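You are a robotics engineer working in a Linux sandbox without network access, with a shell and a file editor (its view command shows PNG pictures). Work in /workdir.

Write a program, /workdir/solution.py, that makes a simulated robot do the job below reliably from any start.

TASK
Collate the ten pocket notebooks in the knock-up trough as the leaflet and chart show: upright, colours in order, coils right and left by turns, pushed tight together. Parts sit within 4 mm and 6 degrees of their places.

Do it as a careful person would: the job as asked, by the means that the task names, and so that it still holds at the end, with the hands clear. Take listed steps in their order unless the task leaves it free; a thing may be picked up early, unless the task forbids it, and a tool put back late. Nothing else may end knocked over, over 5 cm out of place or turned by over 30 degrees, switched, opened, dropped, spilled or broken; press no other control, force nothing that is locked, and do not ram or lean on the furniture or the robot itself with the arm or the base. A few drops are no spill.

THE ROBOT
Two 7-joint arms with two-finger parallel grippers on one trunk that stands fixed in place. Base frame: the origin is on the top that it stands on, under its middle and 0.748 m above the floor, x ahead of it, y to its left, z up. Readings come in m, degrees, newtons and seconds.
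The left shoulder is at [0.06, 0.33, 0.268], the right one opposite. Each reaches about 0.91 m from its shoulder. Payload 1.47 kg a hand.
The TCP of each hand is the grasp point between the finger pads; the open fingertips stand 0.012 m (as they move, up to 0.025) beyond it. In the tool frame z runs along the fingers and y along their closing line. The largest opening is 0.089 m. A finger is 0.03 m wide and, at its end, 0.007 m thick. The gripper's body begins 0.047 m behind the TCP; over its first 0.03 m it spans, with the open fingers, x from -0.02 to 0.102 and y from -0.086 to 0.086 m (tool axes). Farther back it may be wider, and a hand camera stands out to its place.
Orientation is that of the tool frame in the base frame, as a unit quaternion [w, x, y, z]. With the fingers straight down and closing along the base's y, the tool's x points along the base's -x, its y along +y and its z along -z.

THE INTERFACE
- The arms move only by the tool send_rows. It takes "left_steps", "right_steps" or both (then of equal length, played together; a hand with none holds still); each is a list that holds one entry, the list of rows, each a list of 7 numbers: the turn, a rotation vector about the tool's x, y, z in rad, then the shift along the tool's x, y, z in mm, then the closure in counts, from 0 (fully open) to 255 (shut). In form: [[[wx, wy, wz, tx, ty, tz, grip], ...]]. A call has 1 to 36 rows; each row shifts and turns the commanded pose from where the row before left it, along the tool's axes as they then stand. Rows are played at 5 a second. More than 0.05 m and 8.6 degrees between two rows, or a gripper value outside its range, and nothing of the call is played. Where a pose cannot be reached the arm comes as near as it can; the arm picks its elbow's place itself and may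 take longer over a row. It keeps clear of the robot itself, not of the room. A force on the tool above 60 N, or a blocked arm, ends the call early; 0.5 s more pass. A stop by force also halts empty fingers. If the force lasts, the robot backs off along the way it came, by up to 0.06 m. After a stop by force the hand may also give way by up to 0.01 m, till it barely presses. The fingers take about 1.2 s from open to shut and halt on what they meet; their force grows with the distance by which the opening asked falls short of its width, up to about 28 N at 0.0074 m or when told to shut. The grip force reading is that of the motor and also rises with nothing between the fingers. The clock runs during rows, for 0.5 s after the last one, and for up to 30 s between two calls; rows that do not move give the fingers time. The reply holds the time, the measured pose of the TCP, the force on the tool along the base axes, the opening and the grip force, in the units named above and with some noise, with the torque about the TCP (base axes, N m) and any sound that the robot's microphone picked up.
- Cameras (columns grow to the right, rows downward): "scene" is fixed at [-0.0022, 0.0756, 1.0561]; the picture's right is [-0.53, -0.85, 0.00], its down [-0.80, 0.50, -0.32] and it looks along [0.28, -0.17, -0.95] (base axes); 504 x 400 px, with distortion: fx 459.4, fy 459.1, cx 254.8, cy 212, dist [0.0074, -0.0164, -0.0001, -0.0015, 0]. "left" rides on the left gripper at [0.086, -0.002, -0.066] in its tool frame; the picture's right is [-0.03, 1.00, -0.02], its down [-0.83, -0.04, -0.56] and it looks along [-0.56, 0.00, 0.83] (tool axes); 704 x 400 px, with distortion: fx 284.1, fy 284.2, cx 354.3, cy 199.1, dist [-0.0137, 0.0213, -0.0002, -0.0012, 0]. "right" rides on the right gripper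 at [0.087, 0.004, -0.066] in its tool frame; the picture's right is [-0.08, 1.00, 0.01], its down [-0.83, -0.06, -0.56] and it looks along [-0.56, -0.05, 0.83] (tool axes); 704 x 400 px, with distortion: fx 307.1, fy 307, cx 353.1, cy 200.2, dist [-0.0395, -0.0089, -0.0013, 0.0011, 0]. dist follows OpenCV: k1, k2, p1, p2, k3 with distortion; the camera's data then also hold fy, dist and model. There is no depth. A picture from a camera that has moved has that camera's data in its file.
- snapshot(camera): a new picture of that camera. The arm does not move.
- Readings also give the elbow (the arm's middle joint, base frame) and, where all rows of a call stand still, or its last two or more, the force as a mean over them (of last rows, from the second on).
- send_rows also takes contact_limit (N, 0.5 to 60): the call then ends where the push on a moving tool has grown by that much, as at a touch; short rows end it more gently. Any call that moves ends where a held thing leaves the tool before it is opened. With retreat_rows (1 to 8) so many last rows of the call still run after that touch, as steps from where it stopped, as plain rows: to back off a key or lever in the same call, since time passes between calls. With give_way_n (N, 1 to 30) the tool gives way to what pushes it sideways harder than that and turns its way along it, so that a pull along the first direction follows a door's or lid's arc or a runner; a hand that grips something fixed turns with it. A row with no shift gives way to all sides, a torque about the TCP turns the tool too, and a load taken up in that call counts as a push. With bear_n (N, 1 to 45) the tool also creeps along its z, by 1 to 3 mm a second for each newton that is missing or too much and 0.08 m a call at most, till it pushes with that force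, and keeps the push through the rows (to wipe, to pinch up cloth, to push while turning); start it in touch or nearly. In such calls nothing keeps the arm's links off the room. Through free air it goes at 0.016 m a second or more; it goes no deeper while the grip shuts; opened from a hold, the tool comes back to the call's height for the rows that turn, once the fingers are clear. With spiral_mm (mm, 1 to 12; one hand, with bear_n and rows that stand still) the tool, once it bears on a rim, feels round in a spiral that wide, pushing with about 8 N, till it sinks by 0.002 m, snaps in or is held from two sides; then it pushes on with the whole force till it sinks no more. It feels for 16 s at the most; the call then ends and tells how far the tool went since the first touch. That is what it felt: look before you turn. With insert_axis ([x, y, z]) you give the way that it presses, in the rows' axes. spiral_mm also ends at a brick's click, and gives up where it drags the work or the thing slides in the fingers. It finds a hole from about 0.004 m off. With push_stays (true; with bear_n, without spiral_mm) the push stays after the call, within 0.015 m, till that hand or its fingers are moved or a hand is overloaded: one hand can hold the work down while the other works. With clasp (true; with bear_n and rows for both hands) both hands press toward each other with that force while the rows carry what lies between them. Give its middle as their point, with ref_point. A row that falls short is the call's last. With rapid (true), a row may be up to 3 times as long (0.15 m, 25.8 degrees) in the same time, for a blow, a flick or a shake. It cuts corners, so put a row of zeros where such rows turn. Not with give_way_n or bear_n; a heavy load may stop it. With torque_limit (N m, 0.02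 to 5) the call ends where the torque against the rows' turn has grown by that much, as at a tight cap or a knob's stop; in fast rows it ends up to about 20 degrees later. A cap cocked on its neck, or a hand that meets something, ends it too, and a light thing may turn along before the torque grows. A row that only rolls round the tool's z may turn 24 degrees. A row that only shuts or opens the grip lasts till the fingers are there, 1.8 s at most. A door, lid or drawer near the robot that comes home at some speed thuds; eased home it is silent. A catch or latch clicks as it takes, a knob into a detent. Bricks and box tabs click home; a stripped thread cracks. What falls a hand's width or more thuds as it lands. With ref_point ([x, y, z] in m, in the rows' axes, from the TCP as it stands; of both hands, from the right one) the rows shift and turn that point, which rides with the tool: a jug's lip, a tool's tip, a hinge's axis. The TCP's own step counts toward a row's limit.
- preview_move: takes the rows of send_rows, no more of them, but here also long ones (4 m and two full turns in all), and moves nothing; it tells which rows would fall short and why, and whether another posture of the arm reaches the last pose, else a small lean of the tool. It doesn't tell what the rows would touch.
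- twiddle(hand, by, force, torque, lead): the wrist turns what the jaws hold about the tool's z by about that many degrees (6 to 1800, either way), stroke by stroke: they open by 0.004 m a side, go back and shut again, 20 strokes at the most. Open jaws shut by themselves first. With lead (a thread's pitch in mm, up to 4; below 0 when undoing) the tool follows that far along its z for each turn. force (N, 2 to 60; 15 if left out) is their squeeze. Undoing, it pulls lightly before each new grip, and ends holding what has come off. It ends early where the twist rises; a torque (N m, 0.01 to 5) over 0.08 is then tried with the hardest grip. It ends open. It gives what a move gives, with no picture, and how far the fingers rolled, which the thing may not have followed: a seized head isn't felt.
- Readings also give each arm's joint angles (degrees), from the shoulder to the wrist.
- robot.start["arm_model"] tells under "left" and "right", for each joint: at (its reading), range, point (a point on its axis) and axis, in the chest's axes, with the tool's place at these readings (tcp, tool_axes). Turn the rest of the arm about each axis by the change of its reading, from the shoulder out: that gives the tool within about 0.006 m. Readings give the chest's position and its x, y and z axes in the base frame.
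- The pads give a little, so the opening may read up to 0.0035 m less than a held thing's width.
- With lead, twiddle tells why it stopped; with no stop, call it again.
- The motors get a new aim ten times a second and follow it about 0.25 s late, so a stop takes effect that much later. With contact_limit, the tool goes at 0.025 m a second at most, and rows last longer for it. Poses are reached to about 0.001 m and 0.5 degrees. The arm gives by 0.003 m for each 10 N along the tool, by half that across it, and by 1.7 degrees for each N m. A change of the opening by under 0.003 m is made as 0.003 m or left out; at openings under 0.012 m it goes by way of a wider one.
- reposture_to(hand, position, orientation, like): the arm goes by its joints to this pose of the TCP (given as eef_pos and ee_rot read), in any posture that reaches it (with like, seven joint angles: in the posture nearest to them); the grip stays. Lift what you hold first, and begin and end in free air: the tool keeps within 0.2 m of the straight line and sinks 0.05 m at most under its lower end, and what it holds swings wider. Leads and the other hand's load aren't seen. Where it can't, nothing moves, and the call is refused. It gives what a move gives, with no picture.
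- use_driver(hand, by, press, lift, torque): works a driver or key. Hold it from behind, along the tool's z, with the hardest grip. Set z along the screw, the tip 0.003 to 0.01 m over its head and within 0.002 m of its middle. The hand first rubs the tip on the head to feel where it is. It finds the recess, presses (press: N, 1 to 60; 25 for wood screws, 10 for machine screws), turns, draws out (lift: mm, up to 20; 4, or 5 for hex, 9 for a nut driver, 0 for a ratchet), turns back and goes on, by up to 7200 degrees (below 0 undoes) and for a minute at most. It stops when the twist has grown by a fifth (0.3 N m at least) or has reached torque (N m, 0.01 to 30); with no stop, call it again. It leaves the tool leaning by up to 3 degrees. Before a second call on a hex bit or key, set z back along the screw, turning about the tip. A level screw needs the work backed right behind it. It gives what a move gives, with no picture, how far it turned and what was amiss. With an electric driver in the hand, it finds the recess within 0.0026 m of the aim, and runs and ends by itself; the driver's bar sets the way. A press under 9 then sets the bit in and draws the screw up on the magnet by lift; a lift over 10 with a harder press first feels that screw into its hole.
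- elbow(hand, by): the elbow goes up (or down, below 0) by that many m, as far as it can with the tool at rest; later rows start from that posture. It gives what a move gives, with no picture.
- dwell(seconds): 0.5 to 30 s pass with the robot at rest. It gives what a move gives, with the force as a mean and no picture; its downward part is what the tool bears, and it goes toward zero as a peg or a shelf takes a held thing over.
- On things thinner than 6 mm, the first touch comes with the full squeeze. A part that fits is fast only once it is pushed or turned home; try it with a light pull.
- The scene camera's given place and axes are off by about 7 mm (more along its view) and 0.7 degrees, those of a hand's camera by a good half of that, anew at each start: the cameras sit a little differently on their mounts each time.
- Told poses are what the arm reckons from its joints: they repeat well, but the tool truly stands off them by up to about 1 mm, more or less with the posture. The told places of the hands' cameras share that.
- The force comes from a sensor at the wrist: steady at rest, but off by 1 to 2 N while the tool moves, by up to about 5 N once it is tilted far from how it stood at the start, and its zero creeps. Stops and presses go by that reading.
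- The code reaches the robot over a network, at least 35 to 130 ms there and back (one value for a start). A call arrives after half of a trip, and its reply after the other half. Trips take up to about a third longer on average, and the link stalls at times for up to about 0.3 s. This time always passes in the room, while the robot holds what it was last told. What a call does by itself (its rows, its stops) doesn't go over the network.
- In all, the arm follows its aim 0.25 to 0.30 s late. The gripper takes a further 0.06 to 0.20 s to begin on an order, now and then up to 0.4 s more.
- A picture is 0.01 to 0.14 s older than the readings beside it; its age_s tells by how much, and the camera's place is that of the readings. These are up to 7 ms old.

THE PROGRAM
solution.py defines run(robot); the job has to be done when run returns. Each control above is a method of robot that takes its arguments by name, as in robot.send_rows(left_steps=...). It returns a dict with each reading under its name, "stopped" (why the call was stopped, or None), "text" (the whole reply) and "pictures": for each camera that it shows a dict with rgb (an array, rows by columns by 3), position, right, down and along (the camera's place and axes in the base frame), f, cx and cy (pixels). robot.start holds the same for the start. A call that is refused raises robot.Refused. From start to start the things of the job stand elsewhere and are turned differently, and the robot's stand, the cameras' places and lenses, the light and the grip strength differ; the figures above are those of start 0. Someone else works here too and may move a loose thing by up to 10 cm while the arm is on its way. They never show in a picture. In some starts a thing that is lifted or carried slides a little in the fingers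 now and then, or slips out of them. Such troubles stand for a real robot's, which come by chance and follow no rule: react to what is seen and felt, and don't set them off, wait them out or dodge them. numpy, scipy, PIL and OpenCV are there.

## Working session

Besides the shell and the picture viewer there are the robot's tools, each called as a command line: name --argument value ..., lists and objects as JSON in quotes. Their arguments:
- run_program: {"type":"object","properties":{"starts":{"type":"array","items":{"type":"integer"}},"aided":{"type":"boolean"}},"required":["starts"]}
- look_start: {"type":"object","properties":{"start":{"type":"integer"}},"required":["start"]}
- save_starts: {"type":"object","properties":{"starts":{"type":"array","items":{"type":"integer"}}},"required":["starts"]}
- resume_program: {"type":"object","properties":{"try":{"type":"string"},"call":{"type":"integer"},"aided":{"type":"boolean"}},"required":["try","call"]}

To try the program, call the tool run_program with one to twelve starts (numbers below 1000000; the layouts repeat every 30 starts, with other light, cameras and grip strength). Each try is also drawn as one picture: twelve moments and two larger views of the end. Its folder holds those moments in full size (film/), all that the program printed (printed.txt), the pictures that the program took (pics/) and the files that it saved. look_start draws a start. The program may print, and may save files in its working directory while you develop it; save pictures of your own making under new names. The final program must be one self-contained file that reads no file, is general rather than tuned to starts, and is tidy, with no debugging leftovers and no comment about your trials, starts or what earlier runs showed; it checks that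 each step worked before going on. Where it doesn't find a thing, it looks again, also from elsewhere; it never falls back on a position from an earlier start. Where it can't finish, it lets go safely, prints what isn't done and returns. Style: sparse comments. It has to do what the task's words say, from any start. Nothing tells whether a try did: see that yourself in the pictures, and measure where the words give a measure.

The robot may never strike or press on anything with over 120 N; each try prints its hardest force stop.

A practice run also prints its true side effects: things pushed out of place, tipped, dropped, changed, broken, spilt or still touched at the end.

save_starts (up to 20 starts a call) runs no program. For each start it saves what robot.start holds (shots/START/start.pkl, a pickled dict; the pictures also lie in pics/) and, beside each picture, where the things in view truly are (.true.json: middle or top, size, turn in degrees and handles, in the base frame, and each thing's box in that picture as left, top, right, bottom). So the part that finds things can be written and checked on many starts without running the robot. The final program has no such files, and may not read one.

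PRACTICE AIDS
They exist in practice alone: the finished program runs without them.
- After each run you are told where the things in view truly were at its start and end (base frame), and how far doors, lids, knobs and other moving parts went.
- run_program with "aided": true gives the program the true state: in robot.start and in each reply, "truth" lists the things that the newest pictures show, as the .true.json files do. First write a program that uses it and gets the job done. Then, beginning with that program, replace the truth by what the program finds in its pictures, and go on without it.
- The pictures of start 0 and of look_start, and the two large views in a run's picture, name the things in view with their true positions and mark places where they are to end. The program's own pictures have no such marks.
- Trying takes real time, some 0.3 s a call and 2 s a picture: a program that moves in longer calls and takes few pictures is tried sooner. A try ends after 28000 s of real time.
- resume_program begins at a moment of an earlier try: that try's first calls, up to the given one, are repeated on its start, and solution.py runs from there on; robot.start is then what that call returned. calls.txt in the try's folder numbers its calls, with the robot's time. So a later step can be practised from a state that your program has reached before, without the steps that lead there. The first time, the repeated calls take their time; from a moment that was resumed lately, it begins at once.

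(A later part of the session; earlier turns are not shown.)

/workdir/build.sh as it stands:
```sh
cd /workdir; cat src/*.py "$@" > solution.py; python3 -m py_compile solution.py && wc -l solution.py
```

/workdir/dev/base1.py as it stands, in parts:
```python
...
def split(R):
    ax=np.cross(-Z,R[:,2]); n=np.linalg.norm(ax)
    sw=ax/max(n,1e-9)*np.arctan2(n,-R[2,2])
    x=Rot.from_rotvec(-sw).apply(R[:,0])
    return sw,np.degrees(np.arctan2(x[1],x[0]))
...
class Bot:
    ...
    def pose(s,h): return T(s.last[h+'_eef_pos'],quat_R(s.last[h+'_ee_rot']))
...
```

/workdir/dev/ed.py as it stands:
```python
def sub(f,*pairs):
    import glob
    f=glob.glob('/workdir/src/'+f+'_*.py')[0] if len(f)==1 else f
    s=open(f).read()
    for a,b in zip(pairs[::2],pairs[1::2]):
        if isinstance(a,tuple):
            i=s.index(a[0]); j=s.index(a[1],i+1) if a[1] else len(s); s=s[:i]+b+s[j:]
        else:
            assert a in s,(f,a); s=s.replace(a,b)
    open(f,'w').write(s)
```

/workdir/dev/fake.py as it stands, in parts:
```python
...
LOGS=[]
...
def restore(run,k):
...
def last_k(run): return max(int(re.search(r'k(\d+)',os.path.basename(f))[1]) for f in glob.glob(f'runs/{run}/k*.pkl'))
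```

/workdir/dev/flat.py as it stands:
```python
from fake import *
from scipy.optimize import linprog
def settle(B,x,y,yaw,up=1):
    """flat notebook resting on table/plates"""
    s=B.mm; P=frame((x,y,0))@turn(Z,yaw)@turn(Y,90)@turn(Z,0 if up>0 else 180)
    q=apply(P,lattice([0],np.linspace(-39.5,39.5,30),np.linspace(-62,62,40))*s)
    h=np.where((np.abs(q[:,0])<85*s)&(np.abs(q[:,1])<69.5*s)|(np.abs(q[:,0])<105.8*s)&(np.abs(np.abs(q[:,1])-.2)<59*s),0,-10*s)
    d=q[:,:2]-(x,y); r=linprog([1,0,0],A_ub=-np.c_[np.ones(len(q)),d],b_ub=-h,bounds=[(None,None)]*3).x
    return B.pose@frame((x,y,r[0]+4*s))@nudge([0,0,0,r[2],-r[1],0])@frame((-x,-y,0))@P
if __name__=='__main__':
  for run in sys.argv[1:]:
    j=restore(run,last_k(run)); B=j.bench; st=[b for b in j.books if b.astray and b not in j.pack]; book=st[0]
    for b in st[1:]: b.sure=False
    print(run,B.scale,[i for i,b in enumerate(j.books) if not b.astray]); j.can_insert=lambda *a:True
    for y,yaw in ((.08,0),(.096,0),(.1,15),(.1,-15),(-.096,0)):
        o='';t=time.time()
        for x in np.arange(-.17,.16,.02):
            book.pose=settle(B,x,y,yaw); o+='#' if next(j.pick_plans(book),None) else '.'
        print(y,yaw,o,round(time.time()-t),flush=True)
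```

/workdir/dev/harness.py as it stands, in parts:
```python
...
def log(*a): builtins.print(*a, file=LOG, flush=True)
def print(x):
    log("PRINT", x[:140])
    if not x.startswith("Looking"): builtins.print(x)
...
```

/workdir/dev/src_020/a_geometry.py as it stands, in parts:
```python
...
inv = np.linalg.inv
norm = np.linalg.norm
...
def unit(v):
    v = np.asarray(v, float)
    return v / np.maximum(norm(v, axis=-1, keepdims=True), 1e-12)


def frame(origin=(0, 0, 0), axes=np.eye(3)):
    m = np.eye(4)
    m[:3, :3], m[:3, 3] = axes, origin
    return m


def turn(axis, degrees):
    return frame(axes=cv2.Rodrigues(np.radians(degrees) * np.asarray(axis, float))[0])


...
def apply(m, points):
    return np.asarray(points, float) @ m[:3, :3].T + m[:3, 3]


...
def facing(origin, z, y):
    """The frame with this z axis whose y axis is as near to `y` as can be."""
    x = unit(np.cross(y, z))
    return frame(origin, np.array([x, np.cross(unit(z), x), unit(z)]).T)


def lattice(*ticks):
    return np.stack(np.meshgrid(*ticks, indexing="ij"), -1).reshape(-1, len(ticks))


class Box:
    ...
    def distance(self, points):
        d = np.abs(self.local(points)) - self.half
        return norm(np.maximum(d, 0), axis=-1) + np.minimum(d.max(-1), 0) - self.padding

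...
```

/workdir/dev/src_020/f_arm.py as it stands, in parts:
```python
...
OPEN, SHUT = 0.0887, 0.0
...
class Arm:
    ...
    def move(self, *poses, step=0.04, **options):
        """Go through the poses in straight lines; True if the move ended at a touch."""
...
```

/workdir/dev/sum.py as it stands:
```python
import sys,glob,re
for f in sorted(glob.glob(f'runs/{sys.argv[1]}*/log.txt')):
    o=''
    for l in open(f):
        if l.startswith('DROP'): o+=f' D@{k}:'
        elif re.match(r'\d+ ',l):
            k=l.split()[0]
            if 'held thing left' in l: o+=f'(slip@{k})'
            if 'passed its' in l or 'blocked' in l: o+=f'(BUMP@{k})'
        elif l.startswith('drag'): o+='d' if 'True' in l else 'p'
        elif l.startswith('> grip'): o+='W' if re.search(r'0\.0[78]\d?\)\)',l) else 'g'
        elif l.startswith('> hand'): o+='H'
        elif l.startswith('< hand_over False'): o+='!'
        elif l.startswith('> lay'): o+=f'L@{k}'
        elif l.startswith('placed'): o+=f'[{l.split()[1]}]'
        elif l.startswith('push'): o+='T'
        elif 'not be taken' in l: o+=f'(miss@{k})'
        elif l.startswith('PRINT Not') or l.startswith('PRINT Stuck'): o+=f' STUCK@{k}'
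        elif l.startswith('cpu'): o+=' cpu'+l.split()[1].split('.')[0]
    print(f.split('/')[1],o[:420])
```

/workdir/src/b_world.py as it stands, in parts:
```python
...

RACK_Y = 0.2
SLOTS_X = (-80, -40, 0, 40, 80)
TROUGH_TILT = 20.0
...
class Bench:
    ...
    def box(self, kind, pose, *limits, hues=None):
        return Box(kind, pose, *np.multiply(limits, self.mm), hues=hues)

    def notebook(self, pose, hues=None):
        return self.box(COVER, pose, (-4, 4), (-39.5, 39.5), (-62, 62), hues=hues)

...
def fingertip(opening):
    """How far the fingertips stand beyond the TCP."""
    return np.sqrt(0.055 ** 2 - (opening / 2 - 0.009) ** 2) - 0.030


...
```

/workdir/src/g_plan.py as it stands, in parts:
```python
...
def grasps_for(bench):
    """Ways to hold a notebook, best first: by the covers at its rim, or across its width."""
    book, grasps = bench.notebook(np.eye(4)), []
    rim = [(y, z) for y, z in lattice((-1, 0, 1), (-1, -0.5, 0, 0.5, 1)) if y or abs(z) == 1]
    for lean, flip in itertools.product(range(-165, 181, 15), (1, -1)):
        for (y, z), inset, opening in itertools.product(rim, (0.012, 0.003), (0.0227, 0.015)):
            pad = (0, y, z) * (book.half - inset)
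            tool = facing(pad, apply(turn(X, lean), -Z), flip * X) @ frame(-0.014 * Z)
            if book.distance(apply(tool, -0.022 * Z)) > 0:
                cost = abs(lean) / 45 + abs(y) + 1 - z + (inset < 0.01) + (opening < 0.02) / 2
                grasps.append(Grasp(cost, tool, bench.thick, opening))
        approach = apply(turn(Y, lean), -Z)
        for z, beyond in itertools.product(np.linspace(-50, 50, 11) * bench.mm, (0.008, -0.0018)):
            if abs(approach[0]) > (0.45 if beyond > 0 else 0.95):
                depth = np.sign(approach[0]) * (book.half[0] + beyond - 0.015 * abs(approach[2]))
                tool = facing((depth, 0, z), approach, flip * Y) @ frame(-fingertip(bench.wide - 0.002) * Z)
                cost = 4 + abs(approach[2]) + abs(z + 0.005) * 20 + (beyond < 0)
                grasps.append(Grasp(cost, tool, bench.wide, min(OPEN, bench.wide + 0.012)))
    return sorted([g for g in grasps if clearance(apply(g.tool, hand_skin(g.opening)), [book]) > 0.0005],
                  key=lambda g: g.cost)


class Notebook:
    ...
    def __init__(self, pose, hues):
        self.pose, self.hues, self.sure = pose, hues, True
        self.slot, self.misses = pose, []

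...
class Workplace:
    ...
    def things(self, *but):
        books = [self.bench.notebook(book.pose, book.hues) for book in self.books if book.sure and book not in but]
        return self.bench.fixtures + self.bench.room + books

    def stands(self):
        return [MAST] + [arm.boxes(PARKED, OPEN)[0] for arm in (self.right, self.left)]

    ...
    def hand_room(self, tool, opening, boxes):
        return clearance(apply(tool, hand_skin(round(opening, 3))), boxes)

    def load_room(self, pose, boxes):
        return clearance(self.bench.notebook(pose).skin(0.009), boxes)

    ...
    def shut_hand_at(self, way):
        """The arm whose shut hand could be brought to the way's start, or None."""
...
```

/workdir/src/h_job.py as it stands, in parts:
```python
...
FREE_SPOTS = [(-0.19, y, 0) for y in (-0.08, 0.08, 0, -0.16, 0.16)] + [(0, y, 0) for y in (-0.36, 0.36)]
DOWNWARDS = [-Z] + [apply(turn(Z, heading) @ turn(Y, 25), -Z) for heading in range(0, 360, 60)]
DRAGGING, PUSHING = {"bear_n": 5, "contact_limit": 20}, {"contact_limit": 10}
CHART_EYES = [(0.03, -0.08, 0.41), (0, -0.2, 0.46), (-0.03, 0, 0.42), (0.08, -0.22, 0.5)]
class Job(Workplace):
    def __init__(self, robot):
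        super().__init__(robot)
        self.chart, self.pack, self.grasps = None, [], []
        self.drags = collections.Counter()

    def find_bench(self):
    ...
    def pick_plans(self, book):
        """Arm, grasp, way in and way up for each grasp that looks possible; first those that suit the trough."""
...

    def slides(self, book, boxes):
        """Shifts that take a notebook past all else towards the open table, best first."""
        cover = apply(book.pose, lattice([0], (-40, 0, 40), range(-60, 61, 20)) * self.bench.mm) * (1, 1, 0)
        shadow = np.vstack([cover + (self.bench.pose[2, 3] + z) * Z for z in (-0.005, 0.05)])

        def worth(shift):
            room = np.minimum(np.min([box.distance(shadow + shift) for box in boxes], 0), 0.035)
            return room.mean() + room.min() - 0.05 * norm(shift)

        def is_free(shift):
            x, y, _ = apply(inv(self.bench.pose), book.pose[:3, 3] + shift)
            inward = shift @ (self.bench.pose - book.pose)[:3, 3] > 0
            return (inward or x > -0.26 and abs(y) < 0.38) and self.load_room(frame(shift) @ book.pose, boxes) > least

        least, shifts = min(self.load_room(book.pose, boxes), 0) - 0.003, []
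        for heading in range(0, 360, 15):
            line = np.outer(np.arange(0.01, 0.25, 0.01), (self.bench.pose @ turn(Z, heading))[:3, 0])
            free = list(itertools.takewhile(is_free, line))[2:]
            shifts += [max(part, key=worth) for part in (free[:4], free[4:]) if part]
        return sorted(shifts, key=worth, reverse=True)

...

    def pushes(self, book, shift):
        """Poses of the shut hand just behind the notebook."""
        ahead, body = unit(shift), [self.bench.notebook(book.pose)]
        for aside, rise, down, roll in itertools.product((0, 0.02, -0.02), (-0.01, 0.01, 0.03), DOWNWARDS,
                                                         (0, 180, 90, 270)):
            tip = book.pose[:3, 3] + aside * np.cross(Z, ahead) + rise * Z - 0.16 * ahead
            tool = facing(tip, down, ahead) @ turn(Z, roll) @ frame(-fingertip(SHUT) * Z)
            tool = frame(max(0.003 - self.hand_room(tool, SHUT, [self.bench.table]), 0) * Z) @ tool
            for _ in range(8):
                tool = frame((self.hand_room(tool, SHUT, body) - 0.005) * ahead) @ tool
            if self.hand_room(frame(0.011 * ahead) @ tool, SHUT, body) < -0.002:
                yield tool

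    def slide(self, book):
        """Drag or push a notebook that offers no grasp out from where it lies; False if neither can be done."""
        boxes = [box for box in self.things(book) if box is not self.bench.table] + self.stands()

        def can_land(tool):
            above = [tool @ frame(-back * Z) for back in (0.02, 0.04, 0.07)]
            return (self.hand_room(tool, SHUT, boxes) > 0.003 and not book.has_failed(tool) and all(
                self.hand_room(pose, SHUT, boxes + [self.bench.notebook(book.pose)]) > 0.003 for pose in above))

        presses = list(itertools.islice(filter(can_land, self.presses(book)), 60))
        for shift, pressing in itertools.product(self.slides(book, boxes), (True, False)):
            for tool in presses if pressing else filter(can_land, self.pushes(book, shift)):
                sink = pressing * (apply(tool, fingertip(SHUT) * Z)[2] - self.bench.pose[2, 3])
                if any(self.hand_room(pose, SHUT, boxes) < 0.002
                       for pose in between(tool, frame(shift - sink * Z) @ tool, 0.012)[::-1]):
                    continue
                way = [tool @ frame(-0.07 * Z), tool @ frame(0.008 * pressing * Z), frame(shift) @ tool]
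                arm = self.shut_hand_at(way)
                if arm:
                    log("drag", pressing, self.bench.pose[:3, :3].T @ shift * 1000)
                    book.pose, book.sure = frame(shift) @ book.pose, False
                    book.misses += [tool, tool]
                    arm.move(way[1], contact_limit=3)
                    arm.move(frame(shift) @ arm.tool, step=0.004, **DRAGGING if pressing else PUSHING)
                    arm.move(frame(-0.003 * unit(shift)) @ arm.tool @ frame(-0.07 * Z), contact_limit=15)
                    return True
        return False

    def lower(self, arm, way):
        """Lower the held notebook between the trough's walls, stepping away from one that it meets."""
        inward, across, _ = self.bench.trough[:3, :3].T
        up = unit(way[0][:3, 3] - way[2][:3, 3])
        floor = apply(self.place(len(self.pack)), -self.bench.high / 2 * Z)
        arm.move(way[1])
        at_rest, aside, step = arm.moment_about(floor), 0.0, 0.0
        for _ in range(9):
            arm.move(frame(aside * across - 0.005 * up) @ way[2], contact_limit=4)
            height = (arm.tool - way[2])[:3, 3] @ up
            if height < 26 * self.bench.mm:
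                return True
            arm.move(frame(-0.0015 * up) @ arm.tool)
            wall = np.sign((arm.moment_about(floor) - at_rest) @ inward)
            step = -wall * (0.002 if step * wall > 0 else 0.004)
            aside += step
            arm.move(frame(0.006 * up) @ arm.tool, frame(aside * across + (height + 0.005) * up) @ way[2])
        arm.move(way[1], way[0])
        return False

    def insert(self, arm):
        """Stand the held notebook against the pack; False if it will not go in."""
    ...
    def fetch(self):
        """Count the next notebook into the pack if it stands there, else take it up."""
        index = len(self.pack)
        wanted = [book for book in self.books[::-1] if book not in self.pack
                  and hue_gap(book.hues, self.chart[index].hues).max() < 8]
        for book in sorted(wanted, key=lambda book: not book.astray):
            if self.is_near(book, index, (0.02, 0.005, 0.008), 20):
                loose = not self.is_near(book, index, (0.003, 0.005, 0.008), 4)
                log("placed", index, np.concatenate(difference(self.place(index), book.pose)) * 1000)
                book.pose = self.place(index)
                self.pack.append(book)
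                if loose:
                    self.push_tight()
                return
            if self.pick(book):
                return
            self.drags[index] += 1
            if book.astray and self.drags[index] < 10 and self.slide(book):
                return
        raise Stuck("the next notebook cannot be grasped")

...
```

```bash
cd /workdir && kill -- -$(cat /tmp/bash_jobs.1000/a6b7858dd5b2/pid) 2>/dev/null; cat > /tmp/e.py <<'EOF'
import sys; sys.path.insert(0,'dev')
from ed import sub
sub('b','RACK_Y = 0.2\n','RACK_Y, LANE_Y = 0.2, 0.096\n')
sub('g','(0.008, -0.0018))','(0.008, -0.0018, -0.0028))','* 20 + (beyond < 0)','* 20 - 550 * min(beyond, 0)',
 'self.slot, self.misses = pose, []','self.slot, self.misses, self.slides = pose, [], []')
sub('h','DOWNWARDS = [-Z] + [apply(turn(Z, heading) @ turn(Y, 25), -Z) for heading in range(0, 360, 60)]',
 'DOWNWARDS = [-Z] + [apply(turn(Z, heading) @ turn(Y, 28), -Z) for heading in range(0, 360, 45)]',
 '{"bear_n": 5, "contact_limit": 20}','{"bear_n": 8, "contact_limit": 22}',
 '        self.drags = collections.Counter()\n','',
 '''            self.drags[index] += 1
            if book.astray and self.drags[index] < 10 and self.slide(book):''','''            if book.astray and len(book.slides) < 12 and self.slide(book):''',
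 ('    def slides(self','    def pushes('),'''    def routes(self, book, boxes):
        """Ways over the table, as rows of shifts: straight ones, and down the lane between trough and rack."""
        def is_free(shift):
            x, y, _ = apply(inv(self.bench.pose), book.pose[:3, 3] + shift)
            inward = shift @ (self.bench.pose - book.pose)[:3, 3] > 0
            return (inward or x > -0.26 and abs(y) < 0.38) and self.load_room(frame(shift) @ book.pose, boxes) > least

        least = min(self.load_room(book.pose, boxes), 0) - 0.003
        lines = [np.outer(np.arange(0.01, 0.3, 0.01), -(self.bench.pose @ turn(Z, heading))[:3, 0])
                 for heading in range(0, 360, 15)]
        y, lanes = (inv(self.bench.pose) @ book.pose)[1, 3], []
        for lane in (LANE_Y, LANE_Y + 0.004, LANE_Y - 0.004) if abs(y) < RACK_Y else ():
            aside = (np.copysign(lane, y) - y) * self.bench.pose[:3, 1]
            lanes.append([*np.linspace(0, aside, int(norm(aside) / 0.01) + 2)[1:], *aside + lines[0]])
        return [list(itertools.takewhile(is_free, route)) for route in lanes + lines]

    def openness(self, pose, boxes):
        """How much room a notebook has about it, less the way that is left to the open table."""
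        cover = apply(pose, lattice([0], (-40, 0, 40), range(-60, 61, 20)) * self.bench.mm) * (1, 1, 0)
        shadow = np.vstack([cover + (self.bench.pose[2, 3] + z) * Z for z in (-0.005, 0.05)])
        room = np.minimum(np.min([box.distance(shadow) for box in boxes], 0), 0.035)
        x, y, _ = apply(inv(self.bench.pose), pose[:3, 3])
        to_front = max(x + 0.15, 0) + np.clip(60 * (x + 0.15), 0, 3) * abs(abs(y) - LANE_Y)
        return room.mean() + room.min() - 0.5 * min(to_front, 3 * max(0.31 - abs(y), 0))

    def presses(self, book):
        """Poses of the shut hand on the upper cover, if that is level enough to be dragged by."""
        upper, axes = np.sign(book.pose[2, 0]), self.bench.pose[:3, :3]
        normal = upper * book.pose[:3, 0]
        spots = apply(book.pose, lattice([4 * upper], (0, -20, 20), (0, -25, 25, -48, 48)) * self.bench.mm)
        return [facing(spot, down, axes[:, 0]) @ turn(Z, roll) @ frame(-fingertip(SHUT) * Z)
                for spot in sorted(spots, key=lambda spot: spot[2] + norm(spot - book.pose[:3, 3]) / 3)
                for down in [unit(-Z - normal), *DOWNWARDS @ axes.T] if down @ normal < -0.8 and normal[2] > 0.6
                for roll in range(0, 360, 30)]

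''',
 '''        ahead, body = unit(shift), [self.bench.notebook(book.pose)]
        for aside, rise, down, roll in itertools.product((0, 0.02, -0.02), (-0.01, 0.01, 0.03), DOWNWARDS,
''','''        ahead, body = unit(shift), [self.bench.notebook(book.pose)]
        downs = DOWNWARDS @ self.bench.pose[:3, :3].T
        for aside, rise, down, roll in itertools.product((0, 0.02, -0.02), (-0.01, 0.01, 0.03), downs,
''',
 ('        boxes = [box for box in self.things(book) if box is not self.bench.table]','    def lower('),
'''        boxes = [box for box in self.things(book) + self.stands() if box not in (self.bench.table, self.bench.base)]
        routes = self.routes(book, boxes)

        def can_land(tool):
            above = [tool @ frame(-back * Z) for back in (0.02, 0.04, 0.07)]
            return self.hand_room(tool, SHUT, boxes) > 0.003 and all(
                self.hand_room(pose, SHUT, boxes + [self.bench.notebook(book.pose)]) > 0.003 for pose in above)

        @functools.lru_cache(None)
        def touches(index):
            return list(filter(can_land, self.presses(book) if index is None else self.pushes(book, routes[index][-1])))

        tried = [how for spot, how in book.slides if norm(spot - book.pose[:3, 3]) < 0.012]
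        options = [(self.openness(frame(shift) @ book.pose, boxes) - 0.05 * norm(shift), pressing, index, length)
                   for index, route in enumerate(routes) for length, shift in enumerate(route[1:], 2)
                   for pressing in (True, False) if (pressing, index) not in tried]
        for _, pressing, index, length in sorted(options, reverse=True):
            shifts = routes[index][:length]
            for tool in touches(None if pressing else index):
                sink = pressing * (apply(tool, fingertip(SHUT) * Z)[2] - self.bench.pose[2, 3]) * Z
                if any(self.hand_room(frame(shift - min(norm(shift) / 0.06, 1) * sink) @ tool, SHUT, boxes) < 0.002
                       for shift in shifts[::-1]):
                    continue
                way = [tool @ frame(-0.07 * Z), tool @ frame(0.008 * pressing * Z), frame(shifts[-1]) @ tool]
                arm = self.shut_hand_at(way)
                if arm:
                    log("drag", pressing, index, self.bench.pose[:3, :3].T @ shifts[-1] * 1000)
                    book.slides.append((book.pose[:3, 3], (pressing, index)))
                    book.pose, book.sure = frame(shifts[-1]) @ book.pose, False
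                    arm.move(way[1], contact_limit=3)
                    arm.move(*[frame(shift) @ arm.tool for shift in shifts], step=0.006,
                             **DRAGGING if pressing else PUSHING)
                    arm.move(frame(-0.003 * unit(shifts[-1])) @ arm.tool @ frame(-0.07 * Z), contact_limit=15)
                    return True
        return False

''')
EOF
python3 /tmp/e.py; cat > dev/t11.py <<'EOF'
from flat import *
def show(j,b):
    P=inv(j.bench.pose)@b.pose; return (P[:2,3]*1000).round(), round((np.degrees(np.arctan2(P[1,2],P[0,2]))+90)%180-90)
for a in sys.argv[1:]:
    run,*k=a.split(':'); j=restore(run,int(k[0]) if k else last_k(run)); B=j.bench; j.can_insert=lambda *a:True
    for book in [b for b in j.books if b.astray and b not in j.pack]:
        print(run,round(B.scale,2),[i for i,b in enumerate(j.books) if not b.astray],len(j.pack),*show(j,book))
        for i in range(5):
            if next(j.pick_plans(book),None): print('   graspable'); break
            t=time.time(); LOGS.clear()
            if not j.slide(book): print('   no slide',round(time.time()-t)); break
            P=inv(B.pose)@book.pose; book.pose=settle(B,*P[:2,3],np.degrees(np.arctan2(P[1,2],P[0,2]))); book.sure=True
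            print('  ',*LOGS[-1],'->',*show(j,book),round(time.time()-t),'s',flush=True)
EOF
(timeout 560 python3 dev/t11.py 020_start{25,4,8,12,14} > /tmp/o1 2>&1 &) ; timeout 560 python3 dev/t11.py 020_start{7,6,2} > /tmp/o2 2>&1; cat /tmp/o1 /tmp/o2
```

```text
020_start25 1.0 [0, 1] 7 [67. 99.] -3
   drag True 0 [-110.   -3.    0.] -> [-43.  96.] -3 17 s
   drag True 3 [-80.  -0.   0.] -> [-123.   96.] -3 8 s
   graspable
020_start4 1.0 [0, 1, 2, 3] 4 [ 73. -93.] 0
   drag True 0 [-190.    -2.8    0. ] -> [-117.  -96.] 0 6 s
   graspable
020_start4 1.0 [0, 1, 2, 3] 4 [-192.  -49.] -64
   graspable
020_start8 1.02 [0, 1, 2] 6 [ 88. -94.] 1
   graspable
020_start12 0.99 [0, 1, 2, 3] 5 [106.  33.] 0
   drag True 0 [ 0.  27.2  0. ] -> [106.  60.] 0 16 s
   drag True 0 [-20.   36.2   0. ] -> [86. 96.] 0 11 s
   graspable
020_start14 1.0 [0, 1, 2, 3] 5 [104.  90.] 9
   drag True 25 [-17.3  10.    0. ] -> [ 87. 100.] 9 14 s
   graspable
020_start7 0.99 [0, 1, 2, 3, 5, 9] 2 [-25. 111.] -3
   drag True 3 [-140.    0.    0.] -> [-165.  111.] -3 10 s
   graspable
020_start7 0.99 [0, 1, 2, 3, 5, 9] 2 [109. -83.] -36
   drag True 0 [-10.  -12.5   0. ] -> [ 99. -96.] -36 9 s
   drag True 0 [-10.   0.   0.] -> [ 89. -96.] -36 7 s
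   drag True 2 [-10.   4.   0.] -> [ 79. -92.] -36 7 s
   drag True 1 [-10.  -8.   0.] -> [  69. -100.] -36 5 s
   drag True 0 [-60.   4.   0.] -> [  9. -96.] -36 25 s
020_start6 1.03 [0, 1] 7 [105. -50.] 89
   drag True 2 [  0.  -41.8   0. ] -> [105. -92.] 89 6 s
   drag True 3 [-50.   0.   0.] -> [ 55. -92.] 89 5 s
   graspable
020_start2 0.95 [0, 1, 3, 4, 5, 6, 7, 9] 0 [ 88. 100.] 18
   drag True 0 [-10.   -3.7   0. ] -> [78. 96.] 18 10 s
   drag True 3 [-20.  -0.   0.] -> [58. 96.] 18 20 s
   drag True 3 [-240.   -0.    0.] -> [-182.   96.] 18 6 s
   graspable
020_start2 0.95 [0, 1, 3, 4, 5, 6, 7, 9] 0 [118. -80.] 53
   drag True 0 [-20.  -15.5   0. ] -> [ 98. -96.] 53 81 s
   drag True 2 [-10.   4.   0.] -> [ 88. -92.] 54 5 s
   drag True 26 [-19.3   5.2   0. ] -> [ 69. -87.] 54 7 s
   drag True 0 [-10.   -9.2   0. ] -> [ 59. -96.] 54 5 s
   drag True 23 [-10.   17.3   0. ] -> [ 49. -79.] 54 5 s
```

```bash
cd /workdir && cat > /tmp/e.py <<'EOF'
import sys; sys.path.insert(0,'dev')
from ed import sub
sub('h','''            return (inward or x > -0.26 and abs(y) < 0.38) and self.load_room(frame(shift) @ book.pose, boxes) > least

        least = min(self.load_room(book.pose, boxes), 0) - 0.003
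''','''            on_table = inward or x > -0.26 and abs(y) < 0.38
            return on_table and self.load_room(frame(shift) @ book.pose, boxes) > -0.003

''')
EOF
python3 /tmp/e.py; python3 dev/mkresume.py 020_start25:565 020_start4:715 020_start8:448 020_start12:424 020_start14:308 020_start7:253 020_start6:627 020_start2:158 020_start1:535; sed -n '155,161p' runs/020_start2/calls.txt | cut -c1-100
```

```text
1436 solution.py
155 420.4 s snapshot
156 423.2 s reposture_to
157 424.2 s reposture_to
158 424.2 s snapshot
159 456.4 s reposture_to
```

resume_program --try "020_start2" --call 158 --aided true

```text
start 2: the program ran to its end; ended at 2199 s after 535 calls; force stops 0; side effects: none; picture: runs/021_start2/film.png
truly, at the start (base frame, m): pocket notebook middle [0.35, 0.139, 0.062], turned -97.0 degrees; pocket notebook middle [0.388, 0.135, 0.062], turned -97.0 degrees; pocket notebook middle [0.426, 0.13, 0.062], turned -97.0 degrees; pocket notebook middle [0.275, 0.148, 0.062], turned -97.0 degrees; pocket notebook middle [0.226, -0.249, 0.062], turned -97.0 degrees; pocket notebook middle [0.264, -0.253, 0.062], turned -97.0 degrees; pocket notebook middle [0.301, -0.258, 0.062], turned -97.0 degrees; pocket notebook middle [0.339, -0.262, 0.062], turned -97.0 degrees; pocket notebook middle [0.313, 0.144, 0.062], turned -97.0 degrees; pocket notebook middle [0.377, -0.267, 0.062], turned -97.0 degrees; collating chart middle [0.564, -0.315, 0.204], turned -97.0 degrees; leaflet middle [0.615, 0.099, 0.203], turned -95.0 degrees
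truly, at the end (base frame, m): pocket notebook middle [0.369, -0.065, 0.073], turned 83.0 degrees; pocket notebook middle [0.388, 0.135, 0.062], turned -97.0 degrees; pocket notebook middle [0.426, 0.13, 0.062], turned -97.0 degrees; pocket notebook middle [0.275, 0.148, 0.062], turned -97.0 degrees; pocket notebook middle [0.226, -0.249, 0.062], turned -97.0 degrees; pocket notebook middle [0.264, -0.253, 0.062], turned -97.0 degrees; pocket notebook middle [0.301, -0.258, 0.062], turned -97.0 degrees; pocket notebook middle [0.427, -0.159, -0.003], turned -22.0 degrees; pocket notebook middle [0.313, 0.144, 0.062], turned -97.0 degrees; pocket notebook middle [0.378, -0.267, 0.062], turned -97.0 degrees; collating chart middle [0.564, -0.315, 0.204], turned -97.0 degrees; leaflet middle [0.615, 0.099, 0.203], turned -95.0 degrees
ok
```

resume_program --try "020_start14" --call 308 --aided true

```text
start 14: the program ran to its end; ended at 849 s after 84 calls; force stops 0; side effects: none; picture: runs/022_start14/film.png
truly, at the start (base frame, m): pocket notebook middle [0.163, 0.182, 0.07], turned -58.0 degrees; pocket notebook middle [0.197, 0.203, 0.07], turned -58.0 degrees; pocket notebook middle [0.231, 0.224, 0.07], turned -58.0 degrees; pocket notebook middle [0.095, 0.139, 0.07], turned -58.0 degrees; pocket notebook middle [0.306, -0.2, 0.07], turned -58.0 degrees; pocket notebook middle [0.34, -0.179, 0.07], turned -58.0 degrees; pocket notebook middle [0.374, -0.158, 0.07], turned -58.0 degrees; pocket notebook middle [0.408, -0.137, 0.07], turned -58.0 degrees; pocket notebook middle [0.129, 0.161, 0.07], turned -58.0 degrees; pocket notebook middle [0.442, -0.116, 0.07], turned -58.0 degrees; leaflet middle [0.396, 0.32,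 0.215], turned -58.0 degrees; collating chart middle [0.617, -0.037, 0.204], turned -58.0 degrees
truly, at the end (base frame, m): pocket notebook middle [0.163, 0.182, 0.07], turned -58.0 degrees; pocket notebook middle [0.197, 0.203, 0.07], turned -58.0 degrees; pocket notebook middle [0.278, 0.017, 0.096], turned -58.0 degrees; pocket notebook middle [0.095, 0.139, 0.07], turned -58.0 degrees; pocket notebook middle [0.285, 0.022, 0.093], turned 122.0 degrees; pocket notebook middle [0.298, 0.028, 0.087], turned 122.0 degrees; pocket notebook middle [0.305, 0.032, 0.084], turned -58.0 degrees; pocket notebook middle [0.311, 0.037, 0.082], turned 122.0 degrees; pocket notebook middle [0.129, 0.161, 0.07], turned -58.0 degrees; pocket notebook middle [0.29, 0.027, 0.09], turned -58.0 degrees; collating chart middle [0.617, -0.037, 0.204], turned -58.0 degrees; leaflet middle [0.396, 0.32, 0.215], turned -58.0 degrees
ok
```

resume_program --try "020_start7" --call 253 --aided true

```text
start 7: the program ran to its end; ended at 2534 s after 614 calls; force stops 1, the hardest at 62 N; side effects: ten green was dropped, not set down; picture: runs/023_start7/film.png
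truly, at the start (base frame, m): pocket notebook middle [0.23, 0.181, 0.071], turned -76.0 degrees; pocket notebook middle [0.269, 0.191, 0.071], turned -76.0 degrees; pocket notebook middle [0.307, 0.201, 0.071], turned -76.0 degrees; pocket notebook middle [0.154, 0.162, 0.071], turned -76.0 degrees; pocket notebook middle [0.254, -0.226, 0.071], turned -76.0 degrees; pocket notebook middle [0.292, -0.216, 0.071], turned -76.0 degrees; pocket notebook middle [0.33, -0.206, 0.071], turned -76.0 degrees; pocket notebook middle [0.368, -0.196, 0.071], turned -76.0 degrees; pocket notebook middle [0.192, 0.171, 0.071], turned -76.0 degrees; pocket notebook middle [0.407, -0.186, 0.071], turned -76.0 degrees; leaflet middle [0.493, 0.244, 0.213], turned -76.0 degrees; collating chart middle [0.595, -0.155, 0.198], turned -76.0 degrees
truly, at the end (base frame, m): pocket notebook middle [0.23, 0.181, 0.071], turned -76.0 degrees; pocket notebook middle [0.269, 0.191, 0.071], turned -76.0 degrees; pocket notebook middle [0.224, 0.089, 0.009], turned -79.0 degrees; pocket notebook middle [0.154, 0.162, 0.071], turned -76.0 degrees; pocket notebook middle [0.254, -0.226, 0.071], turned -76.0 degrees; pocket notebook middle [0.417, -0.055, 0.01], turned 74.0 degrees; pocket notebook middle [0.31, -0.023, 0.101], turned -57.0 degrees; pocket notebook middle [0.314, -0.007, 0.092], turned 129.0 degrees; pocket notebook middle [0.192, 0.171, 0.071], turned -76.0 degrees; pocket notebook middle [0.407, -0.186, 0.071], turned -76.0 degrees; leaflet middle [0.493, 0.244, 0.213], turned -76.0 degrees; collating chart middle [0.595, -0.155, 0.198], turned -76.0 degrees
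Stuck the next notebook cannot be grasped
```

resume_program --try "020_start12" --call 424 --aided true

```text
refused: call: 1 to 368 in that try
```

resume_program --try "020_start8" --call 448 --aided true

```text
start 8: the program ran to its end; ended at 1095 s after 32 calls; force stops 0; side effects: ten blue was dropped, not set down; picture: runs/024_start8/film.png
truly, at the start (base frame, m): pocket notebook middle [0.317, 0.049, 0.065], turned -94.0 degrees; pocket notebook middle [0.358, 0.046, 0.065], turned -94.0 degrees; pocket notebook middle [0.399, 0.043, 0.065], turned -94.0 degrees; pocket notebook middle [0.235, 0.054, 0.065], turned -94.0 degrees; pocket notebook middle [0.21, -0.345, 0.065], turned -94.0 degrees; pocket notebook middle [0.251, -0.348, 0.065], turned -94.0 degrees; pocket notebook middle [0.292, -0.351, 0.065], turned -94.0 degrees; pocket notebook middle [0.332, -0.353, 0.065], turned -94.0 degrees; pocket notebook middle [0.276, 0.051, 0.065], turned -94.0 degrees; pocket notebook middle [0.373, -0.356, 0.065], turned -94.0 degrees; collating chart middle [0.567, -0.384, 0.193], turned -94.0 degrees; leaflet middle [0.583, 0.027, 0.202], turned -94.0 degrees
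truly, at the end (base frame, m): pocket notebook middle [0.317, 0.049, 0.065], turned -94.0 degrees; pocket notebook middle [0.342, -0.154, 0.08], turned -94.0 degrees; pocket notebook middle [0.312, -0.152, 0.091], turned -94.0 degrees; pocket notebook middle [0.235, 0.054, 0.065], turned -94.0 degrees; pocket notebook middle [0.319, -0.153, 0.088], turned 86.0 degrees; pocket notebook middle [0.335, -0.153, 0.082], turned 86.0 degrees; pocket notebook middle [0.304, -0.15, 0.094], turned 86.0 degrees; pocket notebook middle [0.35, -0.155, 0.077], turned 86.0 degrees; pocket notebook middle [0.276, 0.051, 0.065], turned -94.0 degrees; pocket notebook middle [0.327, -0.151, 0.085], turned -94.0 degrees; collating chart middle [0.567, -0.384, 0.193], turned -94.0 degrees; leaflet middle [0.583, 0.027, 0.202], turned -94.0 degrees
ok
```

resume_program --try "020_start25" --call 565 --aided true

```text
refused: call: 1 to 531 in that try
```

resume_program --try "020_start6" --call 627 --aided true

```text
refused: call: 1 to 558 in that try
```

```bash
cd /workdir && python3 dev/sum.py '02[1-4]'; for r in 021_start2 022_start14 023_start7 024_start8; do head -2 runs/$r/log.txt | cut -c1-100; done; for n in 7 12 14 25 6 8 4 1; do echo $n $(grep snapshot runs/020_start$n/calls.txt | tail -1) $(grep -c REFUSED runs/020_start$n/log.txt); done; grep -E "^(< LOC|drag)" runs/021_start2/log.txt | cut -c1-75
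```

```text
021_start2 dddddddddddddddddW(slip@599)W(miss@607)ddWHg[0]
022_start14 dW(slip@333)WHgHg[5]
023_start7 ddddddddddd(BUMP@540)dddddddddpdpd STUCK@867
024_start8 WHg[6]
> pick 158  
< pick False cpu 6
> pick 308  
< pick False cpu 6
> pick 253  
< pick False cpu 6
> pick 448  
449 repost r 1044.9 [ 105. -110.  134.] [-23. -30.  35. 162.  43.  34. 160.] F [0.0, -1.2, 0.1] o 0.
7 253 639.4 s snapshot 0
12 366 742.0 s snapshot 58
14 308 652.5 s snapshot 0
25 528 1120.8 s snapshot 37
6 557 1168.2 s snapshot 70
8 448 1037.7 s snapshot 0
4 648 1546.6 s snapshot 67
1 535 1199.2 s snapshot 0
drag True 0 [-20.  -15.5   0. ]
< LOC [115. -84.  -6.] n [ 0.  0. -1.] head [0.5 0.9 0. ] err (array([0. , 
drag True 3 [-280.   -0.    0.]
< LOC [114. -84.  -6.] n [ 0.  0. -1.] head [0.5 0.9 0. ] err (array([-0.1,
drag True 6 [-14.1 -14.1   0. ]
< LOC [114. -84.  -5.] n [ 0. -0. -1.] head [0.5 0.9 0. ] err (array([-0.2,
drag True 2 [-10.   -7.6   0. ]
< LOC [114. -85.  -6.] n [-0.  0. -1.] head [0.4 0.9 0. ] err (array([-0.4,
drag True 1 [-10.  -14.7   0. ]
< LOC [114. -86.  -5.] n [-0.  0. -1.] head [0.4 0.9 0. ] err (array([-0.5,
drag True 7 [-10.  -17.3   0. ]
< LOC [114. -86.  -5.] n [ 0.  0. -1.] head [0.4 0.9 0. ] err (array([-0.4,
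drag True 8 [ -5.2 -19.3   0. ]
< LOC [114. -86.  -6.] n [-0.  0. -1.] head [0.3 0.9 0. ] err (array([-0.5,
drag True 9 [ -0. -20.   0.]
< LOC [115. -87.  -6.] n [-0.  0. -1.] head [0.3 0.9 0. ] err (array([-0.5,
drag True 5 [-17.3 -10.    0. ]
< LOC [114. -87.  -6.] n [-0.  0. -1.] head [0.3 1.  0. ] err (array([-0.4,
drag True 10 [  5.2 -19.3   0. ]
< LOC [119. -88.  -6.] n [-0.  0. -1.] head [0.3 1.  0. ] err (array([-0.4,
drag True 4 [-19.3  -5.2   0. ]
< LOC [115. -87.  -6.] n [-0.  0. -1.] head [0.3 1.  0. ] err (array([0.1, 
drag True 0 [-10.   -3.7   0. ]
< LOC [87. 99. -0.] n [ 0.  -0.1 -1. ] head [-1.  -0.3  0. ] err (array([ 0
drag True 3 [-40.  -0.   0.]
< LOC [83. 99.  1.] n [ 0.  -0.1 -1. ] head [-1.  -0.3  0. ] err (array([-0
drag True 1 [-30.    1.1   0. ]
< LOC [69. 98. -1.] n [ 0.  -0.1 -1. ] head [-1.  -0.2  0. ] err (array([-1
drag True 3 [-260.   -0.    0.]
< LOC [55. 97. -0.] n [ 0.  -0.1 -1. ] head [-1.  -0.2  0. ] err (array([-0
drag True 3 [-250.   -0.    0.]
< LOC [33. 95. -0.] n [-0.  -0.1 -1. ] head [-1.  -0.1  0. ] err (array([ 0
drag True 3 [-220.   -0.    0.]
< LOC [-48.  92.  -0.] n [-0.  -0.2 -1. ] head [-1.  -0.1  0. ] err (array(
< LOC [-36.  87.   1.] n [-0.  -0.1 -1. ] head [-0.9 -0.3  0.1] err (array(
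drag True 4 [-135.2  -36.2    0. ]
< LOC [-52.  85.   1.] n [ 0.  -0.1 -1. ] head [-0.9 -0.4  0.1] err (array(
drag True 4 [-115.9  -31.1    0. ]
< LOC [-152.   63.   -6.] n [-0. -0. -1.] head [-0.9 -0.5  0. ] err (array(
< LOC [45. -2. 69.] n [-0.9 -0.   0.3] head [ 0.3 -0.   0.9] err (array([-1
```

```bash
cd /workdir && for n in 12 25 6 4; do echo == $n; grep -B3 -m3 REFUSED runs/020_start$n/log.txt | cut -c1-150 | tail -7; grep REFUSED runs/020_start$n/log.txt | awk '{printf "%s ",$1}'; echo; done; grep -B12 -A8 "^540 " runs/023_start7/log.txt | cut -c1-180
```

```text
== 12
--
244 repost r 481.5 [ -32. -111.  172.] [ 45. -22.  -1. 148. -13.  88.  60.] F [-0.3, 0.4, 0.0] o 0.0 
245 send_r r 483.6 [ -32. -111.  172.] [ 45. -22.  -1. 148. -12.  88.  60.] F [-0.2, 0.4, 0.0] o 0.0889 
246 snap 37
247 reposture_to right [-107.   -8.    0.  157.   12.   95.  140.] REFUSED it found no way there; nothing moved
248 repost r 487.5 [ -80. -283.  136.] [-30. -14.  -1. 152.  -0.  91. 100.] F [-0.1, 0.1, -0.3] o 0.0889 
249 reposture_to right [-107.   -8.    0.  157.   12.   95.  140.] REFUSED it found no way there; nothing moved
174 247 249 251 252 254 255 257 259 261 263 265 266 269 271 273 276 278 280 281 283 285 286 288 290 292 294 296 298 300 302 305 307 309 312 314 316 317 319 321 322 323 325 327 329 331 333 335 337 339 341 343 346 348 350 353 355 357 
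== 25
97 repost r 176.5 [-62. -96. 169.] [  68.  -19.    2.  148.  -35.   71. -128.] F [-0.6, -0.8, 0.0] o 0.0888 
98 snap 18
99 repost r 179.7 [-104. -250.  237.] [-40. -50.  -0. 174.  68.  86. -74.] F [-1.5, 0.9, 0.7] o 0.0888 
100 reposture_to right [ -36.  -23.    0.  175.   76.   75. -101.] REFUSED it found no way there; nothing moved
101 repost r 180.8 [-100. -257.  191.] [-36. -37.  -2. 175.  71.  80. -87.] F [-1.3, 0.9, 0.5] o 0.0888 
102 reposture_to right [ -36.  -23.    0.  175.   76.   75. -101.] REFUSED it found no way there; nothing moved
103 reposture_to right [-36. -30.  -1. 175.  74.  77. -94.] REFUSED it found no way there; nothing moved
100 102 103 106 108 109 113 115 116 120 122 123 127 129 130 131 133 134 135 136 138 140 142 144 146 148 150 152 154 156 159 161 163 166 168 170 324 
== 6
--
351 repost r 711.9 [118. -54. 249.] [ 33.  -7.  -0. 120.  -3.  73.  43.] F [-0.4, 0.0, -0.5] o 0.0888 
352 repost r 712.9 [118. -55. 148.] [ 32.  -0.   0. 130.  -3.  56.  43.] F [0.0, -0.2, -0.8] o 0.0888 
353 snap 62
354 reposture_to right [ 13. -39.   0. 176.  61.  36. 156.] REFUSED it found no way there; nothing moved
355 repost r 715.1 [ 58. -89. 145.] [ 24. -20.  -2. 154.  28.  46. 100.] F [0.1, 0.0, -0.4] o 0.0888 
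356 reposture_to right [ 13. -39.   0. 176.  61.  36. 156.] REFUSED it found no way there; nothing moved
204 354 356 358 359 361 363 365 367 369 371 373 375 377 379 381 384 386 388 391 393 395 442 444 446 447 449 451 453 455 457 459 461 463 465 467 469 472 474 476 479 481 483 484 486 488 490 492 494 541 542 544 546 548 550 551 552 553 555 557 559 562 564 566 568 570 572 575 577 579 
== 4
108 repost r 217.4 [  69. -108.  755.] [ 26.   1.   9.  24.  -1. 116.  -0.] F [0.2, -0.4, 0.0] o 0.0889 
109 repost r 220.7 [-140. -151.  262.] [ 16. -58.  -0. 153.  18. 105. 103.] F [0.2, 0.1, 0.2] o 0.0889 
110 reposture_to right [ 17. -58.   0. 169.  18.  89.  99.] REFUSED it found no way there; nothing moved
111 repost r 221.7 [-137. -150.  213.] [ 16. -58.   1. 161.  19.  98. 100.] F [-0.1, -0.5, 0.1] o 0.0889 
112 reposture_to right [ 17. -58.   0. 169.  18.  89.  99.] REFUSED it found no way there; nothing moved
113 repost r 222.7 [-138. -150.  188.] [ 16. -58.   1. 165.  19.  94.  99.] F [-0.1, -0.2, 0.0] o 0.0889 
114 reposture_to right [ 17. -58.   0. 169.  18.  89.  99.] REFUSED it found no way there; nothing moved
110 112 114 115 116 117 119 120 121 186 233 237 265 288 308 312 327 329 331 601 603 605 607 609 611 614 616 618 622 624 626 630 632 634 638 640 642 645 647 649 650 651 652 654 656 658 661 663 665 667 669 671 675 677 679 680 681 682 684 686 688 691 693 695 697 699 701 
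534 repost r 1427.8 [ 60. -94. 143.] [ 38. -20.   4. 158. -35.  26. 153.] F [-0.4, -1.4, 0.6] o 0.0884 
535 snap 61
536 repost r 1432.6 [ 60.  -9. 223.] [ 60.  -5.   2. 124. -27.  68. -23.] F [-0.1, -1.0, 0.8] o 0.0884 
537 repost r 1433.7 [ 60.  -9. 123.] [ 58.   4.   2. 132. -32.  54. -15.] F [0.1, -1.4, 0.8] o 0.0884 
538 snap 62
find 6 0.95 9.96 [ 8.8 -6.6 -0.5 -3.2]
located 6
< LOC [112. -82.   1.] n [ 0.1 -0.1  1. ] head [ 0.8 -0.6 -0.1] err (array([-0.7, -0.3, -0.9]), 97, 97)
> pick 538  
< pick False cpu 6
> slide 538  
539 send_r r 1467.2 [ 53.  -8. 124.] [ 58.   3.   2. 132. -31.  55. -17.] F [-16.5, -6.5, 7.9] o 0.0383 
540 repost r 1469.8 [ 73. -49. 120.] [ 48.   3.  -0. 130. -10.  54. -95.] F [30.9, -29.2, -7.1] o 0.0296  force on the tool passed its limit at 62 N (the r
PRINT Looking again: stopped (right hand): the force on the tool passed its limit at 62 N (the readings are from after the stop); the commanded po
> pick 540  
< pick False cpu 6
> slide 540  
541 repost r 1498.3 [ 106. -102.   99.] [  38.    4.   -4.  134.    4.   44. -163.] F [0.0, -1.1, 1.3] o 0.0455 
drag True 17 [17.3 10.   0. ]
543 send_r r 1502.2 [ 102. -100.   29.] [  37.   13.   -2.  137.    6.   33. -165.] F [-0.1, -1.4, 2.6] o 0.0 and): the force on the tool changed by as much as 
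544 send_r r 1503.6 [119. -91.  28.] [  37.   16.   -2.  132.    6.   34. -165.] F [-2.9, -3.8, 7.9] o 0.0 
```

```bash
cd /workdir && grep -E "^(< LOC|drag)" runs/023_start7/log.txt | cut -c1-62 | paste - - ; grep -B10 -A1 "^333 " runs/022_start14/log.txt | cut -c1-150;  grep -B8 -A14 "^599 " runs/021_start2/log.txt | cut -c1-170
```

```text
drag True 0 [-10.  -12.5   0. ]	< LOC [109. -85.   1.] n [ 0.1 -0.1  1. ] head [ 0.8 -0.6 -0.1
drag True 2 [-10.   -7.4   0. ]	< LOC [108. -85.   1.] n [ 0.1 -0.1  1. ] head [ 0.8 -0.6 -0.1
drag True 1 [  0.  -14.8   0. ]	< LOC [109. -86.   1.] n [ 0.1 -0.1  1. ] head [ 0.8 -0.6 -0.1
drag True 11 [ 10.  -17.3   0. ]	< LOC [110. -87.   1.] n [ 0.1 -0.1  1. ] head [ 0.8 -0.6 -0.1
drag True 21 [ 0. 20.  0.]	< LOC [112. -81.   1.] n [ 0.1 -0.1  1. ] head [ 0.8 -0.5 -0.1
drag True 6 [-14.1 -14.1   0. ]	< LOC [111. -82.   1.] n [ 0.1 -0.1  1. ] head [ 0.8 -0.5 -0.1
drag True 7 [-10.  -17.3   0. ]	< LOC [111. -84.   1.] n [ 0.1 -0.1  1. ] head [ 0.8 -0.6 -0.1
drag True 22 [-5.2 19.3  0. ]	< LOC [110. -78.   1.] n [ 0.1 -0.   1. ] head [ 0.8 -0.5 -0.1
drag True 8 [ -5.2 -19.3   0. ]	< LOC [110. -80.   1.] n [ 0.1 -0.1  1. ] head [ 0.8 -0.5 -0.1
drag True 9 [ -0. -20.   0.]	< LOC [111. -81.   1.] n [ 0.1 -0.1  1. ] head [ 0.8 -0.5 -0.1
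drag True 10 [  5.2 -19.3   0. ]	< LOC [112. -82.   1.] n [ 0.1 -0.1  1. ] head [ 0.8 -0.6 -0.1
drag True 17 [17.3 10.   0. ]	< LOC [120. -75.   0.] n [ 0.1 -0.   1. ] head [ 0.9 -0.5 -0.1
drag True 3 [-140.    0.    0.]	< LOC [-26. 112.   0.] n [ 0.  -0.1  1. ] head [-1.  0.  0.] e
drag True 0 [-70. -16.   0.]	< LOC [-26. 111.   0.] n [ 0.  -0.1  1. ] head [-1.   0.1  0. 
drag True 1 [-90. -11.   0.]	< LOC [-27. 111.   0.] n [-0.  -0.1  1. ] head [-1.   0.1  0. 
drag True 4 [-86.9 -23.3   0. ]	< LOC [-28. 111.   0.] n [ 0.  -0.1  1. ] head [-1.   0.1  0. 
drag True 5 [-26. -15.   0.]	< LOC [-28. 111.   1.] n [-0.  -0.1  1. ] head [-1.   0.1 -0. 
drag True 2 [-30.  -18.9   0. ]	< LOC [-30. 111.   1.] n [-0.  -0.1  1. ] head [-1.   0.1 -0. 
drag True 6 [-14.1 -14.1   0. ]	< LOC [-30. 111.   1.] n [-0.  -0.1  1. ] head [-1.   0.1 -0. 
drag True 7 [-10.  -17.3   0. ]	< LOC [-30. 111.   0.] n [ 0.  -0.1  1. ] head [-1.   0.1  0. 
drag False 0 [  0.  -15.1   0. ]	< LOC [-30. 111.   1.] n [-0.  -0.1  1. ] head [-1.   0.1 -0. 
drag True 8 [ -5.2 -19.3   0. ]	< LOC [-30. 111.   1.] n [ 0.  -0.1  1. ] head [-1.   0.1  0. 
drag False 1 [ -0.  -11.2   0. ]	< LOC [-29. 111.   1.] n [ 0.  -0.1  1. ] head [-1.   0.1  0. 
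drag True 12 [ 14.1 -14.1   0. ]	< LOC [-30. 112.   0.] n [-0.  -0.1  1. ] head [-1.   0.1 -0. 
located 4
< LOC [94. 98. -0.] n [-0.  -0.1 -1. ] head [ 1.   0.2 -0. ] err (array([-0.1, -0.1, -1. ]), 91, 92)
> pick 325  
326 repost r 715.7 [114. 113. 190.] [  63.   12.    5.  110.  -18.   51. -145.] F [-0.1, -0.4, 0.7] o 0.0888 
327 repost r 716.8 [114. 113.  90.] [  63.   21.    4.  115.  -24.   38. -138.] F [0.2, -0.4, 1.1] o 0.0888 
> grip 328 right (np.float64(6.7), np.float64(0.079))
329 send_r r 717.6 [118. 112.  61.] [  65.   25.    1.  115.  -24.   34. -138.] F [0.0, -0.4, 1.1] o 0.0888 
330 send_r r 720.1 [129. 106.  16.] [  64.   31.    0.  114.  -27.   28. -136.] F [0.1, -0.8, 0.8] o 0.0888 
331 send_r r 722.0 [129. 106.  16.] [  64.   31.    0.  114.  -27.   29. -136.] F [0.0, 0.1, 1.4] o 0.0795 
332 send_r r 724.7 [124. 110.  61.] [  64.   25.    2.  115.  -25.   33. -138.] F [2.7, 1.1, -1.3] o 0.0788 
333 send_r r 726.1 [123. 110. 179.] [  60.   14.    7.  109.  -18.   50. -145.] F [0.5, -1.1, 0.7] o 0.0466 and): the held thing left the tool; the co
PRINT Looking again: a notebook slipped out of the fingers
> slide 593  
< slide False cpu 27
> pick 593  
594 send_r r 1882.4 [-62. 131. 137.] [ 56.   4.   6. 128.  -3.  46. -18.] F [0.4, -0.3, 0.7] o 0.0885 
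595 repost r 1885.4 [-113.   99.   77.] [ 67.   8.   6. 134. -24.  46.  93.] F [0.0, -0.3, 0.6] o 0.0885 
> grip 596 right (np.float64(6.3), np.float64(0.075))
597 send_r r 1886.2 [-112.   97.   61.] [ 67.  10.   6. 134. -25.  44.  94.] F [0.1, -0.2, 0.8] o 0.0885 
598 send_r r 1888.6 [-100.   92.   19.] [ 70.  16.   0. 136. -28.  37.  96.] F [0.1, -0.3, 0.7] o 0.0885 
599 send_r r 1891.0 [-101.   96.   25.] [ 70.  15.   0. 135. -27.  37.  96.] F [0.2, -0.3, 1.7] o 0.0 and): the held thing left the tool; the commanded 
PRINT Looking again: stopped in row 1 (right hand): the held thing left the tool; the commanded pose is now the measured one
> pick 599  
< pick False cpu 7
> slide 599  
< slide False cpu 27
> pick 599  
600 send_r r 1923.0 [-102.   96.   25.] [ 70.  15.   0. 135. -28.  37.  96.] F [0.0, -0.2, 1.0] o 0.0866 
601 repost r 1924.0 [-113.   99.   78.] [ 71.   8.   3. 134. -23.  46.  92.] F [-0.2, 0.0, 1.2] o 0.0866 
> grip 602 right (np.float64(6.3), np.float64(0.075))
603 send_r r 1924.8 [-112.   97.   61.] [ 70.  10.   3. 135. -25.  43.  94.] F [-0.1, -0.2, 1.0] o 0.0866 
604 send_r r 1927.2 [-100.   91.   19.] [ 70.  16.   1. 136. -29.  36.  97.] F [-0.3, -0.3, 0.8] o 0.0866 
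605 send_r r 1929.9 [-101.   95.   24.] [ 70.  15.   1. 136. -28.  37.  96.] F [-2.0, 0.5, 10.4] o 0.0 
606 send_r r 1932.4 [-101.   95.   24.] [ 70.  15.   1. 136. -29.  37.  96.] F [-0.2, -0.1, 0.9] o 0.0878 
607 send_r r 1934.0 [-112.   95.   72.] [ 70.   8.   4. 134. -23.  46.  93.] F [0.0, -0.4, 0.7] o 0.0878 
```

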